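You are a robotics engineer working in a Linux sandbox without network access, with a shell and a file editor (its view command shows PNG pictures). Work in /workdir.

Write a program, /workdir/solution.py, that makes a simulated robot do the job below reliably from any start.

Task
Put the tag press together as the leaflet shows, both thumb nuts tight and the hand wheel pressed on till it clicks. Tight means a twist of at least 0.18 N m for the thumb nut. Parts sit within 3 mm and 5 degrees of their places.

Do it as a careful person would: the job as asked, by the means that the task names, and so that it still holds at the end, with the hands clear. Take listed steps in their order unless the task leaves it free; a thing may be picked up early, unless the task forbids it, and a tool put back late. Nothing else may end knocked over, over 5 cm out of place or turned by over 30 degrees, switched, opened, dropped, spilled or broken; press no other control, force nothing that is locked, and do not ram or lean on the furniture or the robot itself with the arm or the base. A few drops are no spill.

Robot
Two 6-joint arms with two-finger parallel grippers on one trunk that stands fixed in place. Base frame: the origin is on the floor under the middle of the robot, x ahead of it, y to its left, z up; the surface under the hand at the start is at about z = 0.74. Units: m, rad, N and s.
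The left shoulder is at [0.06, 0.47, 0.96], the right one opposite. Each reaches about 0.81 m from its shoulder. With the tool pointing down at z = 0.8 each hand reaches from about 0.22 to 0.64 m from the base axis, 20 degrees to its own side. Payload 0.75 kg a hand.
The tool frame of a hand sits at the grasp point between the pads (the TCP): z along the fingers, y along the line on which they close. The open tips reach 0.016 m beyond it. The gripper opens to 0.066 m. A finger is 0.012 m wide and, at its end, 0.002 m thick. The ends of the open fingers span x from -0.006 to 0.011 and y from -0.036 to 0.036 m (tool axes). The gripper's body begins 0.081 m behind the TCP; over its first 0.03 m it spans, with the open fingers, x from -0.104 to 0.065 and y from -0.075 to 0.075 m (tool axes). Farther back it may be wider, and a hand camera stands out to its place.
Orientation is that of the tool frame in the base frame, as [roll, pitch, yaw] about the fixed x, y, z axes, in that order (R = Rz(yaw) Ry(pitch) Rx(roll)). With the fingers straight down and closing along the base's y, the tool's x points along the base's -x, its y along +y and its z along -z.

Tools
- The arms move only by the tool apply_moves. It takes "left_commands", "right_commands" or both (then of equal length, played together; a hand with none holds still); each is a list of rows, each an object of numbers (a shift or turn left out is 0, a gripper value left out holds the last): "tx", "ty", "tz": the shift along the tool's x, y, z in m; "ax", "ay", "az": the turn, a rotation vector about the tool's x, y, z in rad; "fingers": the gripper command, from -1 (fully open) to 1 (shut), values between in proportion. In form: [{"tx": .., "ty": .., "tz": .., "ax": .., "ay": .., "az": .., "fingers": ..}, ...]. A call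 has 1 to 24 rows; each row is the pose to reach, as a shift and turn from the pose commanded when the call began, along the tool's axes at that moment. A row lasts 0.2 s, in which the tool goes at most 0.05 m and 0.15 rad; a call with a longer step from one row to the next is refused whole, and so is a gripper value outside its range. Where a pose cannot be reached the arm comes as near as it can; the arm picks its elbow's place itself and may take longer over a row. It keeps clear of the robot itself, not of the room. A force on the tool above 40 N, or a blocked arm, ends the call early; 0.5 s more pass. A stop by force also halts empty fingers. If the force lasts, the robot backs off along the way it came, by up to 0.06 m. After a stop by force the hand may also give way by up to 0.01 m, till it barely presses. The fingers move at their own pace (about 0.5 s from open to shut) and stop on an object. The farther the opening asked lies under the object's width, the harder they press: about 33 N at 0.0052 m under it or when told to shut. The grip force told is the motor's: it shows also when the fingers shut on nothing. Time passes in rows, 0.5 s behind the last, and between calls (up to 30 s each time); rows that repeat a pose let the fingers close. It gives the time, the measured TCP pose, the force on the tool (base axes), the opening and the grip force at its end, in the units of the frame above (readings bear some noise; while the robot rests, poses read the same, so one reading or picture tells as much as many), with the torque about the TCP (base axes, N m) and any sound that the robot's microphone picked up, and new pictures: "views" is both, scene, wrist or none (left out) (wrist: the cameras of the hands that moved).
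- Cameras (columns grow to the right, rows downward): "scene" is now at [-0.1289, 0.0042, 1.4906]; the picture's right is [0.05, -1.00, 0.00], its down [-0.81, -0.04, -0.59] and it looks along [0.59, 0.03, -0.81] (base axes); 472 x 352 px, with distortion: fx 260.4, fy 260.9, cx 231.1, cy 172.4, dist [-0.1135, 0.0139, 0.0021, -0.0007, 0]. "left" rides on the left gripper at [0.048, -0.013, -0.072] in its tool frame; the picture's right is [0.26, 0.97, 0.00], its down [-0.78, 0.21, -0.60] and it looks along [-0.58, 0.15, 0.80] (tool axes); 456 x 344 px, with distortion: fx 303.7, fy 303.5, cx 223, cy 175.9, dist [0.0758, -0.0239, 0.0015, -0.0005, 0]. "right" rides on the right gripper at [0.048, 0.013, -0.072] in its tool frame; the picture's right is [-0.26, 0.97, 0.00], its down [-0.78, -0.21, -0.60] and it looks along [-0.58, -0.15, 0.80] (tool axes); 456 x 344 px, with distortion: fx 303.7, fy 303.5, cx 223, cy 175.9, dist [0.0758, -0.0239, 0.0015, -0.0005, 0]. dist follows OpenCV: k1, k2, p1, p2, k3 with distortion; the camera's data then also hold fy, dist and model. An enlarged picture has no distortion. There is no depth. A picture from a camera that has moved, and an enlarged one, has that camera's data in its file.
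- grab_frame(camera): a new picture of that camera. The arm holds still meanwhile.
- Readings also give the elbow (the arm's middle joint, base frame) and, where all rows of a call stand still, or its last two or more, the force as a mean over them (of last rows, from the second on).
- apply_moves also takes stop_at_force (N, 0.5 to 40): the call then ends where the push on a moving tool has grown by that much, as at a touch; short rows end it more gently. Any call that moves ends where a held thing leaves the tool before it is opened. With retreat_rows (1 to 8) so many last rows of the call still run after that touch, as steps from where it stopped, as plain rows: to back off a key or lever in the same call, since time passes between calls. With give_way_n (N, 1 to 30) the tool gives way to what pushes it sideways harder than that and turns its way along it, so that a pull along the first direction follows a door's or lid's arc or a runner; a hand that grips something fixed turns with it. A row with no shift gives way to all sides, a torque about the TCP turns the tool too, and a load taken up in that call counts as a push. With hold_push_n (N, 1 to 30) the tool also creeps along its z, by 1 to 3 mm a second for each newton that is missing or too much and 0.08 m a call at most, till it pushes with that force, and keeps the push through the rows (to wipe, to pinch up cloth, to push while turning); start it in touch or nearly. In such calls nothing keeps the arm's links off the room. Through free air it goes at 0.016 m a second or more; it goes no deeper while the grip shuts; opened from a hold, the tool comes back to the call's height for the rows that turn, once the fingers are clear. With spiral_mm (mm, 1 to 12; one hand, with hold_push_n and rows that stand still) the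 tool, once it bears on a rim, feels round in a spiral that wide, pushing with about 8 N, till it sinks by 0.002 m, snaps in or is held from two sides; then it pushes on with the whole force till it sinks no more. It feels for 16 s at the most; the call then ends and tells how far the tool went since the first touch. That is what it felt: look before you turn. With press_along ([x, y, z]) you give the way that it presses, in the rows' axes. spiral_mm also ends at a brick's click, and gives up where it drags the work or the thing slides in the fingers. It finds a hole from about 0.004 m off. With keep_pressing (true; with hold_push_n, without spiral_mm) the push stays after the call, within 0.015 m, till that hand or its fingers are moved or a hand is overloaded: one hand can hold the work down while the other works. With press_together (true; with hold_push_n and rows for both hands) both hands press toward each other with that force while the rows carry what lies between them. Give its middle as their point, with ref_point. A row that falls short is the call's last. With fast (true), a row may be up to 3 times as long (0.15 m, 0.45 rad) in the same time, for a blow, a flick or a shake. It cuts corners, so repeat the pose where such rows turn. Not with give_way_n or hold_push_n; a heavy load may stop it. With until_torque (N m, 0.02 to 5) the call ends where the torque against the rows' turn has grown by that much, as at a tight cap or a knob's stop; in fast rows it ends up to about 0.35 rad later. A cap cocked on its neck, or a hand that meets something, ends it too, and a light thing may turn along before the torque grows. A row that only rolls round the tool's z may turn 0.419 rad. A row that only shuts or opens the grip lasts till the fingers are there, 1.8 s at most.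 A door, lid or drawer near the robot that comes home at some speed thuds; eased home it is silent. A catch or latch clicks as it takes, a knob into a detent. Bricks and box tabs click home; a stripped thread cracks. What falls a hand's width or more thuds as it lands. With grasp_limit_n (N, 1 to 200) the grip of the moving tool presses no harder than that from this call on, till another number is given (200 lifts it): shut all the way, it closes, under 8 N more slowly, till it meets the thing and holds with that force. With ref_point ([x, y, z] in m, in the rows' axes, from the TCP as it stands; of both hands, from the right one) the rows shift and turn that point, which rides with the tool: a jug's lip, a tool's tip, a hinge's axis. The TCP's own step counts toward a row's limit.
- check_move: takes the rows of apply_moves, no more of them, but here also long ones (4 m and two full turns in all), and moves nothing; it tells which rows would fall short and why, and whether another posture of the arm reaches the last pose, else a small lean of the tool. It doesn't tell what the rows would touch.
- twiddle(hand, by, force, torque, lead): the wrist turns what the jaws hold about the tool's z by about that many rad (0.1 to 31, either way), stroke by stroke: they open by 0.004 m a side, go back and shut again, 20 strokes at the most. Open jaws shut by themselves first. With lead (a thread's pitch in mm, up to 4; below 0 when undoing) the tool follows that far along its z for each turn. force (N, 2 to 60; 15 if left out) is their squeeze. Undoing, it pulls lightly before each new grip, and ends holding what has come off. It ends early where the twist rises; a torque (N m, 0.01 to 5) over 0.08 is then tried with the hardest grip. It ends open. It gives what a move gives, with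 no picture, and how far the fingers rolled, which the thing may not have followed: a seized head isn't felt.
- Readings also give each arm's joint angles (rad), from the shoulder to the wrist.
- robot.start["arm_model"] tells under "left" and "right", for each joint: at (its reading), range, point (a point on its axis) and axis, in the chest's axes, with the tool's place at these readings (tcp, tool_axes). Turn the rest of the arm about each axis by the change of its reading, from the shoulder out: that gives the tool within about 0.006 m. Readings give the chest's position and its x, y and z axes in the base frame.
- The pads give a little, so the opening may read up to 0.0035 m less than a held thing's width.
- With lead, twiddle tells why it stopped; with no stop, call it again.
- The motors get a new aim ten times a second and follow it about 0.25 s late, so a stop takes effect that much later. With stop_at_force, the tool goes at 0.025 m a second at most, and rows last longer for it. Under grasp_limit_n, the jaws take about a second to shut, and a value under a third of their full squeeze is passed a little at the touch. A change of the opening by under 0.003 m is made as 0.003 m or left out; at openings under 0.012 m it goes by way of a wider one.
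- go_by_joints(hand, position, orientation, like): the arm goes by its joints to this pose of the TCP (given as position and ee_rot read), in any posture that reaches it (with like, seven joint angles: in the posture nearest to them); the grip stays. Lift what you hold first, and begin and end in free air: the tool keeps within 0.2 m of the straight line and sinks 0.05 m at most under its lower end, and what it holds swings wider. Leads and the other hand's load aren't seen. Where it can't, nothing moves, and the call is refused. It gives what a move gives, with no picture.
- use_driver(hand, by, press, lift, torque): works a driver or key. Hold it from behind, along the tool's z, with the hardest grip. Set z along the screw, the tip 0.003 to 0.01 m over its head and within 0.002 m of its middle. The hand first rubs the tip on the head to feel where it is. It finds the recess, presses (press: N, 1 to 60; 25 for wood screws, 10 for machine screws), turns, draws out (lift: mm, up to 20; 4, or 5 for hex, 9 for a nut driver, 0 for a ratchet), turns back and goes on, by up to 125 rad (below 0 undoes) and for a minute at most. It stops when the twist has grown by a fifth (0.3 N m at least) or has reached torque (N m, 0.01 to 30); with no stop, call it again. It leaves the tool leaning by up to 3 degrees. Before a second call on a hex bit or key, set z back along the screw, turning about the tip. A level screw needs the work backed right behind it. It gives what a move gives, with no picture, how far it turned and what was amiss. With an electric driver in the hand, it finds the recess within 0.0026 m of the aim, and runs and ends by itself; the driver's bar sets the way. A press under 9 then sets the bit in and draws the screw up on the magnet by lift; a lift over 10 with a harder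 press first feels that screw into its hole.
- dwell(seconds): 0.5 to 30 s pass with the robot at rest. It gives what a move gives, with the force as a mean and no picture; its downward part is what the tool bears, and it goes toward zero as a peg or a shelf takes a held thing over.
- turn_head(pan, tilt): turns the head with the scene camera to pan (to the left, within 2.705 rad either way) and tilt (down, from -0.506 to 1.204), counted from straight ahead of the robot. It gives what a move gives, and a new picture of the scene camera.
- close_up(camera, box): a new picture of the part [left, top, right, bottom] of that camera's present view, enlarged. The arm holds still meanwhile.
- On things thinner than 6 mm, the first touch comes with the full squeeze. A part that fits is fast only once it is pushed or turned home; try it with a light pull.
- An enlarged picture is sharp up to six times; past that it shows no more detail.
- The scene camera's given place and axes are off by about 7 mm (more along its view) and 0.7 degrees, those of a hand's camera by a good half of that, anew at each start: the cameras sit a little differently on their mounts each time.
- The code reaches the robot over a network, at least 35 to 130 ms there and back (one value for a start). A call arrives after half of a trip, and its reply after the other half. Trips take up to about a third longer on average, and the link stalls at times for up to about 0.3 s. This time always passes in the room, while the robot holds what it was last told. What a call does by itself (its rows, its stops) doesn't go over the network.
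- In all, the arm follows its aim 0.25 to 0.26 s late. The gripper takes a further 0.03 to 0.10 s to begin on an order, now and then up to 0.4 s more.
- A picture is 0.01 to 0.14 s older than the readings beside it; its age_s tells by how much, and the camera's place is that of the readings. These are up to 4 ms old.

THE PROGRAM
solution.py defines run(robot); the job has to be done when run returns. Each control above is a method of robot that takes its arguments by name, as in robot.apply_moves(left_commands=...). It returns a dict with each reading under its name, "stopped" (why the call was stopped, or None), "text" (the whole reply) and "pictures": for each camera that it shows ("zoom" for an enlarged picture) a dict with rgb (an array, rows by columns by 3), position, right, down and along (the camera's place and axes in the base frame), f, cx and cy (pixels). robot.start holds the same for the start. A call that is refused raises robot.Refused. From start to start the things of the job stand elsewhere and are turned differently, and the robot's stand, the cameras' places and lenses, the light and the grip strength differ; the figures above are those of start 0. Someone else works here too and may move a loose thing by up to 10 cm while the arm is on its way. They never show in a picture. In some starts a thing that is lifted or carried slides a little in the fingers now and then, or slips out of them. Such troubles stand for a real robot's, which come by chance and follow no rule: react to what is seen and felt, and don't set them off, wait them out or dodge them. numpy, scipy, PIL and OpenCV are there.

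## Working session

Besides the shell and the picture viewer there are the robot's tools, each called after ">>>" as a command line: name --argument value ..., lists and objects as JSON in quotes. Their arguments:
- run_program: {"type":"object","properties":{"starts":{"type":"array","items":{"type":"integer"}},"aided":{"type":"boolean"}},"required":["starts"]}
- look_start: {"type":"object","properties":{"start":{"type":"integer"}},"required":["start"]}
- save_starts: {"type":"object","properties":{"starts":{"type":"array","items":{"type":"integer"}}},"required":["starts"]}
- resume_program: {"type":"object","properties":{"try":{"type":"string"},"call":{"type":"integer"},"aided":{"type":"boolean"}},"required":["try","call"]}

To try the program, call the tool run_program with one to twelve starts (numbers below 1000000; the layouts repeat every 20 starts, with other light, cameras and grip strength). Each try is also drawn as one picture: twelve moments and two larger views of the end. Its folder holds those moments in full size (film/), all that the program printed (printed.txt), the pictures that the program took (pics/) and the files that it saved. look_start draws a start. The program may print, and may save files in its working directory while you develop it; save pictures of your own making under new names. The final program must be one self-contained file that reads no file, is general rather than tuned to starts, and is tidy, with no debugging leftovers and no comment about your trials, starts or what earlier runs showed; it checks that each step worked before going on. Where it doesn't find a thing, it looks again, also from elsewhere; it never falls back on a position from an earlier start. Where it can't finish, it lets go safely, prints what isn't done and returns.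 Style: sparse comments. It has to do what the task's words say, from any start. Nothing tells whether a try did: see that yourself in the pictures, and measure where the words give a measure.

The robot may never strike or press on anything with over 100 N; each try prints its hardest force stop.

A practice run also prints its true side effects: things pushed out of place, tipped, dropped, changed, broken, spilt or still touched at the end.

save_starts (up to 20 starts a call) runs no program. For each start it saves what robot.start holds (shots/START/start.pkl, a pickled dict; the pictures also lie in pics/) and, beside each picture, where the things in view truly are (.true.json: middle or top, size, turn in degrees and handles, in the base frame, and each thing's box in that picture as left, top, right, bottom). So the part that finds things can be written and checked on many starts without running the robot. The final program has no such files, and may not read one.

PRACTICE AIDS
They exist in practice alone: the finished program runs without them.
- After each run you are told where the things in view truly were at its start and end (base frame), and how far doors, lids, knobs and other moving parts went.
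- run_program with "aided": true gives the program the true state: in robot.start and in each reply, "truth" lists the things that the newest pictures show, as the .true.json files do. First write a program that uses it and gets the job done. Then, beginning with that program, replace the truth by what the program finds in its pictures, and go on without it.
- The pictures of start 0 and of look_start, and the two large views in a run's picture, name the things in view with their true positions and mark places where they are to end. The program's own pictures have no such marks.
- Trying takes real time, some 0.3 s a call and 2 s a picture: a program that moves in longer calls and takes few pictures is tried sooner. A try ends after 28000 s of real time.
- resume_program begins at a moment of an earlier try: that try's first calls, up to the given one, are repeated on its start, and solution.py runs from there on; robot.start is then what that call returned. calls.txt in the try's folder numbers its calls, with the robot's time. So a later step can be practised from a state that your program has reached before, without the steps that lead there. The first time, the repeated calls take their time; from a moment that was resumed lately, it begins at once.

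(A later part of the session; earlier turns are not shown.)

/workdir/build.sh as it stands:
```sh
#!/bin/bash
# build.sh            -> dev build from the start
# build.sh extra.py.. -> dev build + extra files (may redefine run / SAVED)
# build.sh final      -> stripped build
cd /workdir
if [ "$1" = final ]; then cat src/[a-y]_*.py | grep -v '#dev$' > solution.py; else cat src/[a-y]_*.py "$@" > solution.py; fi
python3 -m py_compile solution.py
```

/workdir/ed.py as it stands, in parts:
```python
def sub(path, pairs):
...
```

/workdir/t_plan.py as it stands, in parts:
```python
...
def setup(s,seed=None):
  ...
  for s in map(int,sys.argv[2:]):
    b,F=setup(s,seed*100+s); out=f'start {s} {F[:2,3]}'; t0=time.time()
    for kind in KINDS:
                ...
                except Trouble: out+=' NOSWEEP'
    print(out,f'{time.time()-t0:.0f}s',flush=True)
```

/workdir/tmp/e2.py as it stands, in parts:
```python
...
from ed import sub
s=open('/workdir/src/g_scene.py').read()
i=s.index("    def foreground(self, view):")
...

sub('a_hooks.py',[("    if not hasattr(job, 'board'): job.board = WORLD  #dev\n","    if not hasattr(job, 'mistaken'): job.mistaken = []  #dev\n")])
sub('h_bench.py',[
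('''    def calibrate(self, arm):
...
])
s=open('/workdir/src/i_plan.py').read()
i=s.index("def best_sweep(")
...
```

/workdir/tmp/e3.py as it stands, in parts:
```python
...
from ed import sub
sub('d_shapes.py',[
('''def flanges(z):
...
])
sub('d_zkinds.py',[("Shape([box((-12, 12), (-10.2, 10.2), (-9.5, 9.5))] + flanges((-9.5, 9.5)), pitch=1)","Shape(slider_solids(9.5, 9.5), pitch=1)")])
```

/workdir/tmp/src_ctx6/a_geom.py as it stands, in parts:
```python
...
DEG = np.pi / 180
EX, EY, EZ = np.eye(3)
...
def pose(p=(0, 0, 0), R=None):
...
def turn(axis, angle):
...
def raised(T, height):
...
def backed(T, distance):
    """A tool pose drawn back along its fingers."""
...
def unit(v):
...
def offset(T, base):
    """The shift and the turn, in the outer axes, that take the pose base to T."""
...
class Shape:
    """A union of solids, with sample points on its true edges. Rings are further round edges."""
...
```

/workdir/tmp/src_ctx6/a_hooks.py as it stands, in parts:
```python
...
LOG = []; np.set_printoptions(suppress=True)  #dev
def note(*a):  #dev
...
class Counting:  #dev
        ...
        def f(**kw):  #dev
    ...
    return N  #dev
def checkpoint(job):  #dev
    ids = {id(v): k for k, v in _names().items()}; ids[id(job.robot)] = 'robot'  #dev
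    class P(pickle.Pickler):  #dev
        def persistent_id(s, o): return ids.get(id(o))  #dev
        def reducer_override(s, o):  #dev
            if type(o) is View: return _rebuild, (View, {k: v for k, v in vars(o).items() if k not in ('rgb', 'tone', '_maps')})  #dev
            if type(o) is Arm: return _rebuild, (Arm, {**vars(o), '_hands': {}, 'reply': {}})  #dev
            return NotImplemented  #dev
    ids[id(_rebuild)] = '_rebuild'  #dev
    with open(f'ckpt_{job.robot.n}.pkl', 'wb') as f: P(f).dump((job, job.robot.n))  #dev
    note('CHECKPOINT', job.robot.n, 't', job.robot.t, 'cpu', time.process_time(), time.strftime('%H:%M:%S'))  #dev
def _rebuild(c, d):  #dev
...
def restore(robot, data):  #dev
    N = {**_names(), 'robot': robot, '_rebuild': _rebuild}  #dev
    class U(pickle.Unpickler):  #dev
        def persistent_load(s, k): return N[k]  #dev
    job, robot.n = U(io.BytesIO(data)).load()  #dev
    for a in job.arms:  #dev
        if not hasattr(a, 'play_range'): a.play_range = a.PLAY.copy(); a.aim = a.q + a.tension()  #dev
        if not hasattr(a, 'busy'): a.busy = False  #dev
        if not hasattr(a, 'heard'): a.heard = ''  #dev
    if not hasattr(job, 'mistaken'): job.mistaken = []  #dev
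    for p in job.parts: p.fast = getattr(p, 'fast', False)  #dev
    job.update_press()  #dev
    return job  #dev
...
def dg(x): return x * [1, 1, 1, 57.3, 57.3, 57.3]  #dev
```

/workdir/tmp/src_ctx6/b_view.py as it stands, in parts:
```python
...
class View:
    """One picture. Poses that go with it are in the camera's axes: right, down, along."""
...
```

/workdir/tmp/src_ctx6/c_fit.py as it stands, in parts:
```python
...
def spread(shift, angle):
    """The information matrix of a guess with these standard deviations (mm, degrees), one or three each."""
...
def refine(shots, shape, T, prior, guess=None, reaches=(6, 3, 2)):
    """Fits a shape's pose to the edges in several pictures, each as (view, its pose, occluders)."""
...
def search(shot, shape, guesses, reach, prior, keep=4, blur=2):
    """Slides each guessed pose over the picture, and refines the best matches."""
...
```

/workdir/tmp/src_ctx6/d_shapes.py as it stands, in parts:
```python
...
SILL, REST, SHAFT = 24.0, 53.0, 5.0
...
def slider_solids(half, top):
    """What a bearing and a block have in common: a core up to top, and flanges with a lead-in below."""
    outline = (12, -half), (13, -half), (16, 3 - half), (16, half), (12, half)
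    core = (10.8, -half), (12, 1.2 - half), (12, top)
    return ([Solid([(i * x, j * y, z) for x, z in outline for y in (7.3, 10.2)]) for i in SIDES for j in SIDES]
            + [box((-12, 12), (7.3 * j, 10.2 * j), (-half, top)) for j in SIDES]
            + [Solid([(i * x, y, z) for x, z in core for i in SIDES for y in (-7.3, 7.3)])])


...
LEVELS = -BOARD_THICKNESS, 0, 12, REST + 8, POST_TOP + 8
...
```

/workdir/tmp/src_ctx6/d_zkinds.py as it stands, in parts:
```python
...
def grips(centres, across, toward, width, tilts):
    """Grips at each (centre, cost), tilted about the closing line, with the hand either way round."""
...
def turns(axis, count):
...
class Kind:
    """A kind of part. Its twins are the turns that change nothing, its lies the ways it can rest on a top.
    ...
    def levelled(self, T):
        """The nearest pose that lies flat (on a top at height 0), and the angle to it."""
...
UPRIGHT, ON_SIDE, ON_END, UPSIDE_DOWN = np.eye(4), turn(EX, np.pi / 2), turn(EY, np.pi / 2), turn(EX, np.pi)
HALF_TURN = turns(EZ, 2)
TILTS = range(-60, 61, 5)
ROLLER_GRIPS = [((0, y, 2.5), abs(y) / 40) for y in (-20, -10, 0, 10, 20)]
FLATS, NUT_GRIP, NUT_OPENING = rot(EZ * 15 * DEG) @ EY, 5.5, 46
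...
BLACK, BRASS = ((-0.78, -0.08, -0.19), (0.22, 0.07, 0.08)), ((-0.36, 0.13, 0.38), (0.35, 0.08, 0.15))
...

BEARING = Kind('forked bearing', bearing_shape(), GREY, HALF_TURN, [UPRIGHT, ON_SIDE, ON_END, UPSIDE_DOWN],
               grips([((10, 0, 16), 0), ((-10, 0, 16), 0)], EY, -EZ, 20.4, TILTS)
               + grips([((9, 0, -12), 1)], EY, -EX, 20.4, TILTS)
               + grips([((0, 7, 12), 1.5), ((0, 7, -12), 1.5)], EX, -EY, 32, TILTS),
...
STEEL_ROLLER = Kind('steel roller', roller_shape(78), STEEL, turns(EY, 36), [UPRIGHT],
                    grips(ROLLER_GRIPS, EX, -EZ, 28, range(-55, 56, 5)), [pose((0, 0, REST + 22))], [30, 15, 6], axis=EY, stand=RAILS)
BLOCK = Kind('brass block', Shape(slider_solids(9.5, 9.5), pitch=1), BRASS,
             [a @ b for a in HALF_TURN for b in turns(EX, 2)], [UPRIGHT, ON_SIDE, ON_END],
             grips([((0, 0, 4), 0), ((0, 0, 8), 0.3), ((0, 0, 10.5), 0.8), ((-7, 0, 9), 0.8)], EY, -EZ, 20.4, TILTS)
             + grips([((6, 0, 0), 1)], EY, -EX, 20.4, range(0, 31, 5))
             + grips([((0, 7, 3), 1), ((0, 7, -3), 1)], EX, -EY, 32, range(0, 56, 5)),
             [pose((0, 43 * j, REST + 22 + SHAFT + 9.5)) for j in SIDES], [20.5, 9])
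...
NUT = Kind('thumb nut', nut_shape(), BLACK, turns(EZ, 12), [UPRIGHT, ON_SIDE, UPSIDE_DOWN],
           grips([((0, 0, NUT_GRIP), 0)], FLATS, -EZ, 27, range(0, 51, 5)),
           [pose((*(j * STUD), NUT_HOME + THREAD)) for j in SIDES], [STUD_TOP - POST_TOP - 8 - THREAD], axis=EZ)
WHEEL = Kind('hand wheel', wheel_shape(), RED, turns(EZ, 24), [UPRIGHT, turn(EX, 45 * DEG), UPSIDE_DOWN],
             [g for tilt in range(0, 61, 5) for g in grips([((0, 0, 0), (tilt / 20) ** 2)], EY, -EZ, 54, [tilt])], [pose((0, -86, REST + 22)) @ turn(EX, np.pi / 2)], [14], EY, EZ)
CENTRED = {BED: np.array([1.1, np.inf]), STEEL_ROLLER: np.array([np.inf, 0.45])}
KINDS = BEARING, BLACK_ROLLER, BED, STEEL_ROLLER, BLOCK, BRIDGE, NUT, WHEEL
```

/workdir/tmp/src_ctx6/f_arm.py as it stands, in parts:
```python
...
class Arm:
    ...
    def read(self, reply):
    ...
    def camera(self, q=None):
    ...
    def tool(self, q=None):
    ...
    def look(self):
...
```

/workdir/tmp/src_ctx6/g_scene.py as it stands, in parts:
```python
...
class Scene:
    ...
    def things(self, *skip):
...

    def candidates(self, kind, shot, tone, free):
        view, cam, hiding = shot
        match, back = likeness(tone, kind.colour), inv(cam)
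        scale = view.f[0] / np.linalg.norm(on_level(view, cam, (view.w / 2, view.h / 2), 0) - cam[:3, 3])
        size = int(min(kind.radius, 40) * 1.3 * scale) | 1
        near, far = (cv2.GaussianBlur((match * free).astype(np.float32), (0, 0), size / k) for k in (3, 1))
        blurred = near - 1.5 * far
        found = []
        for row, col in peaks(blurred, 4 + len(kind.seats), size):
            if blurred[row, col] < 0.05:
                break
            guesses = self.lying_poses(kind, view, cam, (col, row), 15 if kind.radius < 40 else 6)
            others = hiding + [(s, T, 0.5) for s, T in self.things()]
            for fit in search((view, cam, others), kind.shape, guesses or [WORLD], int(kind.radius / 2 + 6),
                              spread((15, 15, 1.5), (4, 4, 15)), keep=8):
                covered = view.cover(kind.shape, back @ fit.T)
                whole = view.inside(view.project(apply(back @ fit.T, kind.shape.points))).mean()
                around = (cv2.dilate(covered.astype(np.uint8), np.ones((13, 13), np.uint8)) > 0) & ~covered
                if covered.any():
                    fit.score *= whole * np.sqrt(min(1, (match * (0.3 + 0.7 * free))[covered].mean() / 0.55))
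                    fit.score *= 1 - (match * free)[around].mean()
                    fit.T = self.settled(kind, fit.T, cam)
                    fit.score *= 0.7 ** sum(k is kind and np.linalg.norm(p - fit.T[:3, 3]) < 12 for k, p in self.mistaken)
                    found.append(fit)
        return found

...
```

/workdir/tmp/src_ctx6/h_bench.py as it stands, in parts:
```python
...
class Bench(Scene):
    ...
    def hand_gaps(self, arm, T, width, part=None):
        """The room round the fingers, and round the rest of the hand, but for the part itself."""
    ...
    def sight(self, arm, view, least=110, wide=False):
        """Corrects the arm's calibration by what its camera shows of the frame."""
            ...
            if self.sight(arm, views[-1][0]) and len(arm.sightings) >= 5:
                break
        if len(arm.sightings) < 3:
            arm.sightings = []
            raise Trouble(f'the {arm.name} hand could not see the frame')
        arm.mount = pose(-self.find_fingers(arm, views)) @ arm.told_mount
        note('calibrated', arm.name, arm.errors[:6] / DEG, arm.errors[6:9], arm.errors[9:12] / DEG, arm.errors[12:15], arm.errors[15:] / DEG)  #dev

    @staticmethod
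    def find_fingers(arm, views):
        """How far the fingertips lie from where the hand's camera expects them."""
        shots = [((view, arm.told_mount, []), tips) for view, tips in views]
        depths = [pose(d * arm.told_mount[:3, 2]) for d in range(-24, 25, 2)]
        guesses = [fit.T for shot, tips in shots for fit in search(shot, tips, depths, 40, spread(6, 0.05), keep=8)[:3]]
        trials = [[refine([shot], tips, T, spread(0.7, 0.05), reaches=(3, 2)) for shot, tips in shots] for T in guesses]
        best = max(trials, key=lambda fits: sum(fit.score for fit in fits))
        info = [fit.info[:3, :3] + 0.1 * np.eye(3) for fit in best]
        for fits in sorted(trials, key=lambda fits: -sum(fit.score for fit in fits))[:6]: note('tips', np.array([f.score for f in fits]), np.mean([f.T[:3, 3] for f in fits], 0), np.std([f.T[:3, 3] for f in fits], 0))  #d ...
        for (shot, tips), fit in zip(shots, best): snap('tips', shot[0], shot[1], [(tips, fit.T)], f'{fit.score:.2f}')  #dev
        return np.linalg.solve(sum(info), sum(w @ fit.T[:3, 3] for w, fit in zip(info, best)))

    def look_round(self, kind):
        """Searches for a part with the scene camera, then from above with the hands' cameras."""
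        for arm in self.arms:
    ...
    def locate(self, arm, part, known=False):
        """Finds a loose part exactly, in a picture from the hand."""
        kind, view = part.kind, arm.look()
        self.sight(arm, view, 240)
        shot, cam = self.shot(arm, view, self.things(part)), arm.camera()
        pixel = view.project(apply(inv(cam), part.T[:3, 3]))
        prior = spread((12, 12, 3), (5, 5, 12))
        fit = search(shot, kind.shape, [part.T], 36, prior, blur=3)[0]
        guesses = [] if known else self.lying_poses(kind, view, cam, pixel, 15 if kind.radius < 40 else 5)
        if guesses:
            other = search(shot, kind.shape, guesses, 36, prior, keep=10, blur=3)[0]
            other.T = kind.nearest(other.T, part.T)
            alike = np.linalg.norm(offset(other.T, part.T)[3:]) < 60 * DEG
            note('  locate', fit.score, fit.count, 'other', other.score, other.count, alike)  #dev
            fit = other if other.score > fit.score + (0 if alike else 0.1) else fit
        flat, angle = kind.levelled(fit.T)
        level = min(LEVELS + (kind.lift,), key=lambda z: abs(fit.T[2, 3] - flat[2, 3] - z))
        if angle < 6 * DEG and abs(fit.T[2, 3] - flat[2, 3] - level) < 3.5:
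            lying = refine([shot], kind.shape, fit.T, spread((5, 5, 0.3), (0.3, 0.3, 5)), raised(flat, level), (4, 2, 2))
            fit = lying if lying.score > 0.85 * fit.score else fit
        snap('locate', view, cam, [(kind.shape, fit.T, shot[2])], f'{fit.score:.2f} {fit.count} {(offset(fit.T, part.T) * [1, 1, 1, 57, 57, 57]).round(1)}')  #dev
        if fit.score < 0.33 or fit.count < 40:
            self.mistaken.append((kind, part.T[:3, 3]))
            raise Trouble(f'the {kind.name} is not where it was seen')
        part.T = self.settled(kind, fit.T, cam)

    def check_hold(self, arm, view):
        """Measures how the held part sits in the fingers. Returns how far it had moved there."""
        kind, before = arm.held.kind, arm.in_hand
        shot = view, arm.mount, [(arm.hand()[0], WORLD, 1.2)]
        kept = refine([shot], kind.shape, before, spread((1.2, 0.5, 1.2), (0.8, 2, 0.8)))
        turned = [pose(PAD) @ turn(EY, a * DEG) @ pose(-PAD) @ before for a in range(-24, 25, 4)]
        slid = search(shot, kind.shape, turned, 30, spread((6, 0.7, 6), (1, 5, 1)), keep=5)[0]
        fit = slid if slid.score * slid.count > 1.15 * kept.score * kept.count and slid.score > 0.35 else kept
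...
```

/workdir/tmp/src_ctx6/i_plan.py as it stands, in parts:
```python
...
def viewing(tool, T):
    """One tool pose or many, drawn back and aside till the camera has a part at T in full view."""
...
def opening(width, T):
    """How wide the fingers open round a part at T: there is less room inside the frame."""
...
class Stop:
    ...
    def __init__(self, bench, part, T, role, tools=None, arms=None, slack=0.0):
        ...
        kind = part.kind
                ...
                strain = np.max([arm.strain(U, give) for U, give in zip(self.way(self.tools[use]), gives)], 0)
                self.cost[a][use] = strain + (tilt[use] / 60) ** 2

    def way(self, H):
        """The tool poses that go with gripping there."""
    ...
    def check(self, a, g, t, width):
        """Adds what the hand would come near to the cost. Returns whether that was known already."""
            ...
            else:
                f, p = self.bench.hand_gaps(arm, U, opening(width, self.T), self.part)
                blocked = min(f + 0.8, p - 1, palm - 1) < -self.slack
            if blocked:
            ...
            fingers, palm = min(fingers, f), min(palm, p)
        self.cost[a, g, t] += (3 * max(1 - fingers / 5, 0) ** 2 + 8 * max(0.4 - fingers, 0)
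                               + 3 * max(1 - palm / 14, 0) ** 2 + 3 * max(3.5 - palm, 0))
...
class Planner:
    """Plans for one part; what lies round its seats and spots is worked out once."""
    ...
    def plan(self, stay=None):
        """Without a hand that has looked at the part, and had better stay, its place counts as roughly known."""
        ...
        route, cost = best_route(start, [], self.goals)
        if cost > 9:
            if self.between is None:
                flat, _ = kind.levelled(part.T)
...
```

```bash
cd /workdir && python3 - <<'E'
from ed import sub
sub('d_shapes.py',[("outline = (12, -half), (13, -half), (16, 3 - half), (16, half), (12, half)","outline = (11, -half), (13, -half), (16, 3 - half), (16, half), (11, half)")])
sub('d_zkinds.py',[
("""BLOCK = Kind('brass block', Shape(slider_solids(9.5, 9.5), pitch=1), BRASS,
             [a @ b for a in HALF_TURN for b in turns(EX, 2)], [UPRIGHT, ON_SIDE, ON_END],
             grips([((0, 0, 4), 0), ((0, 0, 8), 0.3), ((0, 0, 10.5), 0.8), ((-7, 0, 9), 0.8)], EY, -EZ, 20.4, TILTS)
             + grips([((6, 0, 0), 1)], EY, -EX, 20.4, range(0, 31, 5))
             + grips([((0, 7, 3), 1), ((0, 7, -3), 1)], EX, -EY, 32, range(0, 56, 5)),""",
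"""BLOCK = Kind('brass block', Shape(slider_solids(9.5, 9.5), pitch=1), BRASS, HALF_TURN, ANY_FACE,
             grips([((0, 0, 4), 0), ((0, 0, 8), 0.3), ((0, 0, 10.5), 0.8), ((-7, 0, 9), 0.8)], EY, -EZ, 20.4, TILTS)
             + grips([((6, 0, -2), 1)], EY, -EX, 20.4, range(-20, 71, 10))
             + grips([((0, 4, 0), 1)], EX, -EY, 32, TILTS),"""),
("HALF_TURN = turns(EZ, 2)\n","ANY_FACE = UPRIGHT, ON_SIDE, ON_END, UPSIDE_DOWN\nHALF_TURN = turns(EZ, 2)\n"),
("GREY, HALF_TURN, [UPRIGHT, ON_SIDE, ON_END, UPSIDE_DOWN],","GREY, HALF_TURN, ANY_FACE,"),
("""grips([((9, 0, -12), 1)], EY, -EX, 20.4, TILTS)""","""grips([((9, 0, -14), 1)], EY, -EX, 20.4, TILTS)"""),
("""           grips([((0, 0, NUT_GRIP), 0)], FLATS, -EZ, 27, range(0, 51, 5)),""",
"""           grips([((0, 0, NUT_GRIP), 0)], FLATS, -EZ, 27, range(0, 56, 5))
           + grips([((0, 0, -2), 1)], FLATS, EZ, 27, range(20, 56, 5)),"""),
("""[UPRIGHT, turn(EX, 45 * DEG), UPSIDE_DOWN],
             [g for tilt in range(0, 61, 5) for g in grips([((0, 0, 0), (tilt / 20) ** 2)], EY, -EZ, 54, [tilt])], [pose((0, -86, REST + 22)) @ turn(EX, np.pi / 2)], [14], EY, EZ)""",
"""[UPRIGHT, turn(EX, 45 * DEG), ON_SIDE, UPSIDE_DOWN],
             [g for tilt in range(0, 61, 5) for g in grips([((0, 0, 0), (tilt / 20) ** 2)], EY, -EZ, 54, [tilt])]
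             + grips([((0, 0, -4), 1)], EY, EZ, 54, range(20, 56, 5)),
             [pose((0, -86, REST + 22)) @ turn(EX, np.pi / 2)], [14], EY, EZ)"""),
("CENTRED = {","FAINT = {STEEL_ROLLER: 0.8}\nCENTRED = {"),
])
sub('i_plan.py',[
("""                f, p = self.bench.hand_gaps(arm, U, opening(width, self.T), self.part)
                blocked""","""                f, p = np.min([self.bench.hand_gaps(arm, U, w, self.part) for w in (width, opening(width, self.T))], 0)
                blocked"""),
("""        self.cost[a, g, t] += (3 * max(1 - fingers / 5, 0) ** 2""","""        self.gaps = fingers, palm  #dev
        self.cost[a, g, t] += (3 * max(1 - fingers / 5, 0) ** 2"""),
])
E
cat > t_gap.py <<'E'
from t_plan import *
seed=1
for s in map(int,sys.argv[1:]):
    b,F=setup(s,seed*100+s); out=f'start {s} {F[:2,3]}'; t0=time.time()
    for kind in KINDS:
        for _ in kind.seats:
            line=''
            for hop in range(5):
                ms=[Planner(b,p).plan() for p in b.parts if p.kind is kind and p.seat is None]
                ms=[m for m in ms if m]
                if not ms: line+=' NONE'; b.parts.remove([p for p in b.parts if p.kind is kind and p.seat is None][0]); break
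                m=min(ms,key=lambda m:m.cost); a=b.arms.index(m.arm); g=kind.grips.index(m.grip); t=m.to.cost[a,g].argmin(); H=m.to.tools[g,t]
                m.to.checked[a,g,t]=False; m.to.check(a,g,t,m.grip.width)
                cam=viewing(m.tool,m.part.T)@m.arm.mount; el=np.arcsin(unit((cam-m.part.T)[:3,3])[2])/DEG
                cam=backed(m.tool,28)@m.arm.mount; el2=np.arcsin(unit((cam-m.part.T)[:3,3])[2])/DEG
                line+=f' [{m.arm.name[0]} c{m.cost:.0f} {np.arccos(-m.tool[2,2])/DEG:.0f}>{np.arccos(-H[2,2])/DEG:.0f} e{el:.0f}/{el2:.0f} f{m.to.gaps[0]:.1f}]'
                m.part.T=m.to.T
                if m.to.role=='seat': m.part.seat=[k for k,T in enumerate(kind.seats) if T is m.to.T][0]; break
            out+=f' {kind.name.split()[0][:5]}{line}'
    print(out,f'{time.time()-t0:.0f}s',flush=True)
E
(python3 t_gap.py 0 3 13 > tmp/g1.txt &  python3 t_gap.py 7 16 18 > tmp/g2.txt; wait); cat tmp/g1.txt tmp/g2.txt
```

```text
start 0 [500.  90.] forke [l c3 0>0 e65/65 f3.2] forke [l c3 20>20 e84/85 f3.2] black [l c3 0>20 e62/67 f3.9] bed [l c5 0>0 e55/48 f1.8] steel [l c3 0>10 e62/67 f5.4] brass [r c7 55>55 e8/17 f2.8] brass [r c10 55>55 e9/15 f9.8] [l c4 0>0 e64/68 f3.3] bridg [r c9 50>50 e64/55 f3.0] thumb [l c3 0>0 e63/67 f6.9] thumb [r c4 40>40 e23/29 f6.0] hand [r c3 35>80 e27/32 f20.0] 59s
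start 3 [500. -60.] forke [r c3 25>25 e86/82 f3.2] forke [l c4 40>40 e74/70 f3.5] black [l c6 0>10 e63/67 f4.7] [r c3 10>10 e59/62 f6.2] bed [l c9 45>45 e22/17 f0.8] steel [l c6 30>36 e85/84 f1.1] brass [r c4 5>5 e58/63 f3.0] brass [r c4 12>25 e72/77 f2.4] bridg [r c4 15>15 e77/80 f14.6] thumb [r c3 10>10 e53/57 f6.7] thumb [r c3 15>15 e48/53 f6.3] hand [r c3 40>85 e22/26 f20.0] 86s
start 13 [450. -60.] forke [r c3 15>15 e79/84 f3.2] forke [l c3 25>25 e86/82 f3.2] black [l c6 10>31 e71/71 f0.8] bed [l c7 45>45 e68/56 f1.3] steel [l c4 30>31 e85/83 f4.0] brass [r c4 10>10 e54/59 f2.6] brass [r c11 40>50 e77/73 f0.5] [r c4 15>15 e78/83 f2.5] bridg [r c4 5>5 e68/72 f14.2] thumb [r c3 0>0 e63/67 f6.9] thumb [r c3 10>10 e53/58 f6.7] hand [r c3 0>90 e62/66 f20.0] 91s
start 7 [500.  40.] forke [l c3 10>10 e75/82 f3.2] forke [l c4 40>40 e74/70 f3.5] black [l c3 0>20 e63/67 f3.9] bed [l c6 5>5 e80/79 f1.6] steel [l c3 10>14 e73/77 f4.7] brass [l c4 10>10 e74/77 f2.6] brass [r c5 34>45 e69/68 f3.0] bridg [r c7 40>40 e75/68 f4.2] thumb [l c3 10>10 e53/58 f6.7] thumb [r c3 30>30 e33/38 f6.0] hand [r c3 5>85 e67/71 f20.0] 45s
start 16 [450. -60.] forke [l c3 25>25 e86/81 f3.2] forke [l c5 5>5 e60/62 f12.7] [r c3 0>0 e64/65 f3.2] black [l c7 10>31 e72/72 f0.8] bed [l c7 45>45 e67/54 f1.3] steel [l c4 30>31 e85/84 f4.0] brass [r c4 0>0 e64/68 f3.3] brass [r c5 15>15 e78/82 f2.5] bridg [r c4 5>5 e68/72 f14.2] thumb [r c3 0>0 e63/67 f6.9] thumb [r c3 10>40 e59/61 f5.9] hand [r c3 0>90 e62/66 f20.0] 84s
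start 18 [500. -60.] forke [r c3 15>15 e79/84 f3.2] forke [l c4 45>45 e69/66 f3.5] black [l c6 0>10 e62/67 f4.7] [r c4 10>20 e59/63 f3.9] bed [l c10 45>45 e21/17 f0.8] steel [l c6 30>36 e85/84 f1.1] brass [r c4 5>5 e69/73 f3.0] brass [r c5 25>25 e86/83 f2.4] bridg [r c5 15>15 e78/81 f14.6] thumb [r c3 10>10 e53/58 f6.7] thumb [r c3 20>20 e43/48 f6.1] hand [r c3 0>90 e62/66 f20.0] 84s
```

```bash
cd /workdir && python3 - <<'E'
from ed import sub
sub('i_plan.py',[
("""self.cost[a, g, t] += (3 * max(1 - fingers / 5, 0) ** 2""","""self.cost[a, g, t] += (5 * max(1 - fingers / 5, 0) ** 2"""),
("""                self.cost[a][use] = strain + (tilt[use] / 60) ** 2
""","""                above = unit((self.tools[use] @ arm.mount - T)[:, :3, 3] - 40 * self.tools[use][:, :3, 2])[:, 2]
                grazing = np.maximum(0.6 - above, 0) * (role != 'seat')
                self.cost[a][use] = strain + (tilt[use] / 60) ** 2 + 25 * grazing ** 2
"""),
("        if cost > 9:\n","        if cost > 7.5:\n"),
])
sub('g_scene.py',[
("""    def candidates(self, kind, shot, tone, free):""","""    @staticmethod
    def lying_flat(kind, T):
        \"\"\"The pose laid flat on the nearest top, as a list that is empty if it is far from that.\"\"\"
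        flat, angle = kind.levelled(T)
        level = min(LEVELS + (kind.lift,), key=lambda z: abs(T[2, 3] - flat[2, 3] - z))
        return [raised(flat, level)] if angle < 7 * DEG and abs(T[2, 3] - flat[2, 3] - level) < 3.5 else []

    def candidates(self, kind, shot, tone, free):"""),
("""                    fit.score *= 1 - (match * free)[around].mean()
""","""                    fit.score *= (1 - (match * free)[around].mean()) * (0.95 + 0.05 * fit.T[2, 2]) / FAINT.get(kind, 1)
"""),
])
sub('h_bench.py',[
("""        kind, view = part.kind, arm.look()
        self.sight(arm, view, 240)
        shot, cam = self.shot(arm, view, self.things(part)), arm.camera()
""","""        kind, view = part.kind, arm.look()
        record('locate', self, view, arm, part, known)  #dev
        self.sight(arm, view, 240)
        shot, cam = self.shot(arm, view, self.things(part)), arm.camera()
"""),
("""        flat, angle = kind.levelled(fit.T)
        level = min(LEVELS + (kind.lift,), key=lambda z: abs(fit.T[2, 3] - flat[2, 3] - z))
        if angle < 6 * DEG and abs(fit.T[2, 3] - flat[2, 3] - level) < 3.5:
            lying = refine([shot], kind.shape, fit.T, spread((5, 5, 0.3), (0.3, 0.3, 5)), raised(flat, level), (4, 2, 2))
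            fit = lying if lying.score > 0.85 * fit.score else fit
""","""        if flat := self.lying_flat(kind, fit.T) + self.lying_flat(kind, part.T):
            lying = search(shot, kind.shape, flat, 24, spread((5, 5, 0.3), (0.3, 0.3, 5)))[0]
            note('  lying', lying.score, fit.score, dg(offset(lying.T, fit.T)))  #dev
            fit = lying if lying.score > 0.85 * fit.score else fit
        if kind is BLOCK and not known:
            ways = [refine([shot], kind.shape, fit.T @ U, spread(0.5, 0.5), reaches=(2, 2)) for U in (UPRIGHT, UPSIDE_DOWN)]
            note('  ways', [(round(w.score, 3), round(w.T[2, 2], 1)) for w in ways])  #dev
            fit = max(ways, key=lambda way: way.score + 0.025 * way.T[2, 2])
"""),
("if fit.score < 0.33 or fit.count < 40:","if fit.score < 0.33 * FAINT.get(kind, 1) or fit.count < 40:"),
("""        kind, before = arm.held.kind, arm.in_hand
""","""        kind, before = arm.held.kind, arm.in_hand
        record('hold', self, view, arm)  #dev
"""),
])
sub('a_hooks.py',[
("def checkpoint(job):  #dev\n","def record(tag, job, view, *args):  #dev\n    checkpoint(job, f'r{len(LOG):03d}_{tag}.pkl', (dict(rgb=view.rgb, f=view.f[0], fy=view.f[1], cx=view.c[0], cy=view.c[1], dist=view.dist, position=view.told[:3, 3] / 1000, right=view.told[:3, 0], down=view.told[:3, 1], along=view.told[:3, 2]),) + args)  #dev\ndef checkpoint(job, name=None, more=None):  #dev\n"),
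("""    with open(f'ckpt_{job.robot.n}.pkl', 'wb') as f: P(f).dump((job, job.robot.n))  #dev
""","""    if name: return P(open(name, 'wb')).dump(((job, more), job.robot.n))  #dev
    with open(f'ckpt_{job.robot.n}.pkl', 'wb') as f: P(f).dump((job, job.robot.n))  #dev
"""),
("""    for a in job.arms:  #dev
        if not hasattr(a, 'play_range')""","""    if isinstance(job, tuple): return job  #dev
    for a in job.arms:  #dev
        if not hasattr(a, 'play_range')"""),
])
E
cat >> devlib.py <<'E'
def loadrec(path):
    class R: n=0; t=0
    job,more=restore(R,open(path,'rb').read()); return (job,View(more[0]))+tuple(more[1:])
E
(python3 t_gap.py 0 3 13 > tmp/g1.txt &  python3 t_gap.py 7 16 18 > tmp/g2.txt; wait); cat tmp/g1.txt tmp/g2.txt; cat t_survey.py
```

```text
start 0 [500.  90.] forke [l c3 0>0 e65/65 f3.2] forke [l c3 20>20 e84/85 f3.2] black [l c3 0>20 e62/67 f3.9] bed [l c7 0>0 e55/48 f1.8] steel [l c3 0>10 e62/67 f5.4] brass [r c7 50>50 e67/67 f3.2] brass [r c15 50>50 e14/20 f9.5] [l c4 0>0 e64/68 f3.3] bridg [r c10 50>50 e64/55 f3.0] thumb [l c3 0>0 e63/67 f6.9] thumb [r c4 45>45 e71/68 f6.2] hand [r c3 35>80 e29/33 f20.0] 64s
start 3 [500. -60.] forke [r c4 25>25 e86/82 f3.2] forke [l c4 40>40 e74/70 f3.5] black [l c6 0>10 e63/67 f4.7] [r c3 10>10 e59/62 f6.2] bed [l c12 45>45 e68/55 f1.3] steel [l c7 35>40 e83/84 f1.2] brass [r c4 0>0 e63/68 f3.3] brass [r c5 12>25 e72/77 f2.4] bridg [r c5 15>15 e77/80 f14.6] thumb [r c3 10>10 e53/57 f6.7] thumb [r c3 15>15 e48/53 f6.3] hand [r c3 45>90 e68/64 f20.0] 102s
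start 13 [450. -60.] forke [r c3 15>15 e79/84 f3.2] forke [l c4 25>25 e86/82 f3.2] black [l c6 0>0 e62/66 f8.2] [r c3 10>10 e72/72 f5.6] bed [l c9 45>45 e68/56 f1.3] steel [l c4 30>31 e85/83 f4.0] brass [r c4 5>5 e69/73 f3.0] brass [r c15 40>50 e77/73 f0.5] [r c5 15>15 e78/83 f2.5] bridg [r c4 0>0 e63/73 f10.4] thumb [r c3 0>0 e63/67 f6.9] thumb [r c3 10>10 e53/58 f6.7] hand [r c3 0>90 e62/66 f20.0] 156s
start 7 [500.  40.] forke [l c3 10>10 e75/82 f3.2] forke [l c4 40>40 e74/70 f3.5] black [l c3 0>20 e63/67 f3.9] bed [l c8 5>5 e80/79 f1.6] steel [l c3 10>14 e73/77 f4.7] brass [l c5 10>10 e74/77 f2.6] brass [r c5 34>45 e69/68 f3.0] bridg [r c8 45>45 e71/69 f6.9] thumb [l c3 10>10 e53/58 f6.7] thumb [r c3 30>30 e33/38 f6.0] hand [r c3 5>85 e67/71 f20.0] 50s
start 16 [450. -60.] forke [l c4 25>25 e86/81 f3.2] forke [l c6 5>5 e60/62 f12.7] [r c3 0>0 e64/65 f3.2] black [l c8 0>10 e63/67 f4.7] [r c5 10>10 e59/62 f6.2] bed [l c9 45>45 e67/54 f1.3] steel [l c4 30>31 e85/84 f4.0] brass [r c4 0>0 e64/68 f3.3] brass [r c5 15>15 e78/82 f2.5] bridg [r c4 5>5 e68/72 f14.2] thumb [r c3 0>0 e63/67 f6.9] thumb [r c3 10>40 e59/61 f5.9] hand [r c3 0>90 e62/66 f20.0] 155s
start 18 [500. -60.] forke [r c3 15>15 e79/84 f3.2] forke [l c4 45>45 e69/66 f3.5] black [l c6 0>10 e62/67 f4.7] [r c4 10>20 e59/63 f3.9] bed [l c12 45>45 e68/55 f1.3] steel [l c7 35>40 e83/84 f1.2] brass [r c4 5>5 e69/73 f3.0] brass [r c5 25>25 e86/83 f2.4] bridg [r c5 15>15 e78/81 f14.6] thumb [r c3 10>10 e53/58 f6.7] thumb [r c3 20>20 e82/84 f6.1] hand [r c3 0>90 e62/66 f20.0] 97s
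from a10 import *
import os,devlib
os.makedirs('tmp/w',exist_ok=True)
class Fake:
    def __init__(s,out): s.out=out; s.k=0
    def turn_head(s,**k): return s.out[0]
    def close_up(s,**k): s.k+=1; return s.out[[1,1,2,3,1,1,1,1][s.k-1]]
for s in map(int,sys.argv[1:]):
    out,cal,F,st=pickle.load(open(f'/workdir/runs/010_start{s}/log.pkl','rb')); os.chdir('/workdir/tmp/w'); open('notes.txt','w')
    t=time.time(); sc=Scene(Fake(out)); sc.origin=sc.find_frame(); sc.survey(); print(s,time.time()-t,tw(sc.origin@F))
    P=true_parts(st['truth'],F)
    for l in open('notes.txt'): print(l[:100].rstrip()) if 'survey ' in l else 0
    print([ (p.kind.name[:7],round(float(min(np.linalg.norm(p.T[:3,3]-T[:3,3]) for k,T,_ in P if k is p.kind)),1)) for p in sc.parts])
```

```bash
cd /workdir && (python3 t_survey.py 0 7 13 16 18 2>&1 | grep -v "^survey" ); ./build.sh; wc solution.py
```

```text
0 11.034499406814575 [ 1.2  10.43  0.    0.    0.    0.67]
[('bed pla', 0.4), ('bridge', 0.7), ('hand wh', 5.9), ('brass b', 0.5), ('brass b', 0.9), ('black r', 0.9), ('thumb n', 1.3), ('thumb n', 0.6), ('forked ', 0.7), ('forked ', 0.5), ('steel r', 1.2)]
7 12.134756326675415 [-0.4  -7.47  0.    0.    0.   -0.72]
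[('bed pla', 1.1), ('bridge', 1.5), ('hand wh', 0.2), ('brass b', 0.4), ('brass b', 2.5), ('black r', 0.5), ('thumb n', 1.6), ('thumb n', 0.5), ('forked ', 0.6), ('forked ', 0.8), ('steel r', 0.5)]
13 15.913189888000488 [-4.42 -0.07  0.    0.    0.   -0.09]
[('bed pla', 2.3), ('bridge', 1.0), ('hand wh', 0.2), ('brass b', 0.7), ('brass b', 0.4), ('black r', 0.7), ('thumb n', 1.1), ('thumb n', 1.3), ('forked ', 0.3), ('forked ', 0.5), ('steel r', 1.2)]
16 14.720407962799072 [-4.48 -5.08  0.    0.    0.   -0.26]
[('bed pla', 2.2), ('bridge', 0.8), ('hand wh', 0.2), ('brass b', 0.4), ('brass b', 0.4), ('black r', 0.9), ('thumb n', 0.4), ('thumb n', 0.2), ('forked ', 0.1), ('forked ', 0.3), ('steel r', 0.7)]
18 17.684442043304443 [2.98 9.21 0.   0.   0.   0.18]
[('bed pla', 2.1), ('bridge', 0.7), ('hand wh', 0.6), ('brass b', 0.6), ('brass b', 0.8), ('black r', 0.4), ('thumb n', 1.3), ('thumb n', 1.4), ('forked ', 0.5), ('forked ', 0.7), ('steel r', 1.1)]
  2011  13055 101737 solution.py
```

>>> run_program --starts '[33,36]'

```text
start 33: the program ran to its end; ended at 1476 s after 693 calls; force stops 0; side effects: none; picture: runs/028_start33/film.png
truly, at the start (base frame, m): forked bearing middle [0.366, 0.052, 0.772], turned 101.0 degrees; brass pressure block middle [0.443, -0.177, 0.755], turned 152.0 degrees; forked bearing middle [0.349, 0.172, 0.772], turned 159.0 degrees; brass pressure block middle [0.274, -0.31, 0.75], turned 0.0 degrees; black roller middle [0.415, 0.115, 0.76], turned -1.0 degrees; steel roller middle [0.475, 0.104, 0.76], turned 1.0 degrees; press bed plate middle [0.54, 0.122, 0.76], turned 0.0 degrees; press bridge middle [0.538, -0.22, 0.76], turned -90.0 degrees; thumb nut middle [0.342, -0.288, 0.754], turned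 103.0 degrees; thumb nut middle [0.507, -0.309, 0.754], turned -83.0 degrees; hand wheel middle [0.308, -0.073, 0.76], turned 92.0 degrees; tag press frame middle [0.45, -0.06, 0.807], turned -90.0 degrees; tag press board middle [0.44, -0.06, 0.748], turned -90.0 degrees
truly, at the end (base frame, m): forked bearing middle [0.449, -0.109, 0.796], turned 88.0 degrees; brass pressure block middle [0.449, -0.109, 0.835], turned 88.0 degrees; forked bearing middle [0.451, -0.022, 0.796], turned 88.0 degrees; brass pressure block middle [0.274, -0.31, 0.75], turned 0.0 degrees; black roller middle [0.45, -0.066, 0.785], turned -2.0 degrees; steel roller middle [0.449, -0.076, 0.821], turned -2.0 degrees; press bed plate middle [0.451, -0.066, 0.803], turned 88.0 degrees; press bridge middle [0.538, -0.22, 0.76], turned -90.0 degrees; thumb nut middle [0.342, -0.289, 0.754], turned 103.0 degrees; thumb nut middle [0.507, -0.309, 0.754], turned -83.0 degrees; hand wheel middle [0.308, -0.074, 0.76], turned 92.0 degrees; tea towel middle [0.643, 0.377, 0.762], its own corners [[0.779, 0.391, 0.741], [0.659, 0.439, 0.741], [0.516, 0.293, 0.741], [0.623, 0.43, 0.77]], 20% lying open
Trying again: the black roller has slid in the fingers
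Trying again: the fingers missed the brass block
Trying again: the fingers missed the brass block
Trying again: the fingers missed the brass block
Trying again: the fingers missed the brass block
Trying again: the fingers missed the brass block
Trying again: the fingers missed the brass block
Trying again: the fingers missed the brass block
Trying again: the fingers missed the brass block
Trying again: the fingers missed the brass block
Not finished: a brass block is not in its place, and the steps after it are not done.

start 36: the program ran to its end; ended at 1402 s after 715 calls; force stops 0; side effects: none; picture: runs/028_start36/film.png
truly, at the start (base frame, m): forked bearing middle [0.345, 0.065, 0.772], turned -90.0 degrees; brass pressure block middle [0.31, -0.009, 0.755], turned 13.0 degrees; forked bearing middle [0.34, 0.16, 0.772], turned -103.0 degrees; brass pressure block middle [0.382, -0.224, 0.755], turned -52.0 degrees; black roller middle [0.415, 0.115, 0.76], turned -1.0 degrees; steel roller middle [0.475, 0.104, 0.76], turned 1.0 degrees; press bed plate middle [0.54, 0.122, 0.76], turned 0.0 degrees; press bridge middle [0.538, -0.22, 0.76], turned -90.0 degrees; thumb nut middle [0.323, -0.128, 0.754], turned -84.0 degrees; thumb nut middle [0.287, -0.326, 0.751], turned 30.0 degrees; hand wheel middle [0.455, -0.256, 0.76], turned 158.0 degrees; tag press frame middle [0.45, -0.06, 0.807], turned -90.0 degrees; tag press board middle [0.44, -0.06, 0.748], turned -90.0 degrees; tea towel middle [0.643, 0.377, 0.762], its own corners [[0.779, 0.391, 0.741], [0.659, 0.439, 0.741], [0.516, 0.293, 0.741], [0.623, 0.43, 0.77]], 20% lying open; tag press leaflet middle [0.733, -0.056, 0.873], turned -97.0 degrees
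truly, at the end (base frame, m): forked bearing middle [0.449, -0.105, 0.796], turned -89.0 degrees; forked bearing middle [0.448, -0.018, 0.796], turned 91.0 degrees; brass pressure block middle [0.448, -0.018, 0.835], turned 91.0 degrees; black roller middle [0.448, -0.062, 0.785], turned -179.0 degrees; steel roller middle [0.449, -0.071, 0.821], turned 1.0 degrees; press bed plate middle [0.451, -0.062, 0.803], turned 91.0 degrees; press bridge middle [0.449, -0.061, 0.85], turned -90.0 degrees; thumb nut middle [0.469, -0.104, 0.862], turned -121.0 degrees; thumb nut middle [0.428, -0.018, 0.862], turned 133.0 degrees; hand wheel middle [0.45, -0.138, 0.821], turned 1.0 degrees; tea towel middle [0.643, 0.377, 0.762], its own corners [[0.779, 0.391, 0.741], [0.659, 0.439, 0.741], [0.516, 0.293, 0.741], [0.623, 0.43, 0.77]], 20% lying open
Trying again: the thumb nut is not where it was seen
The press is assembled.
```

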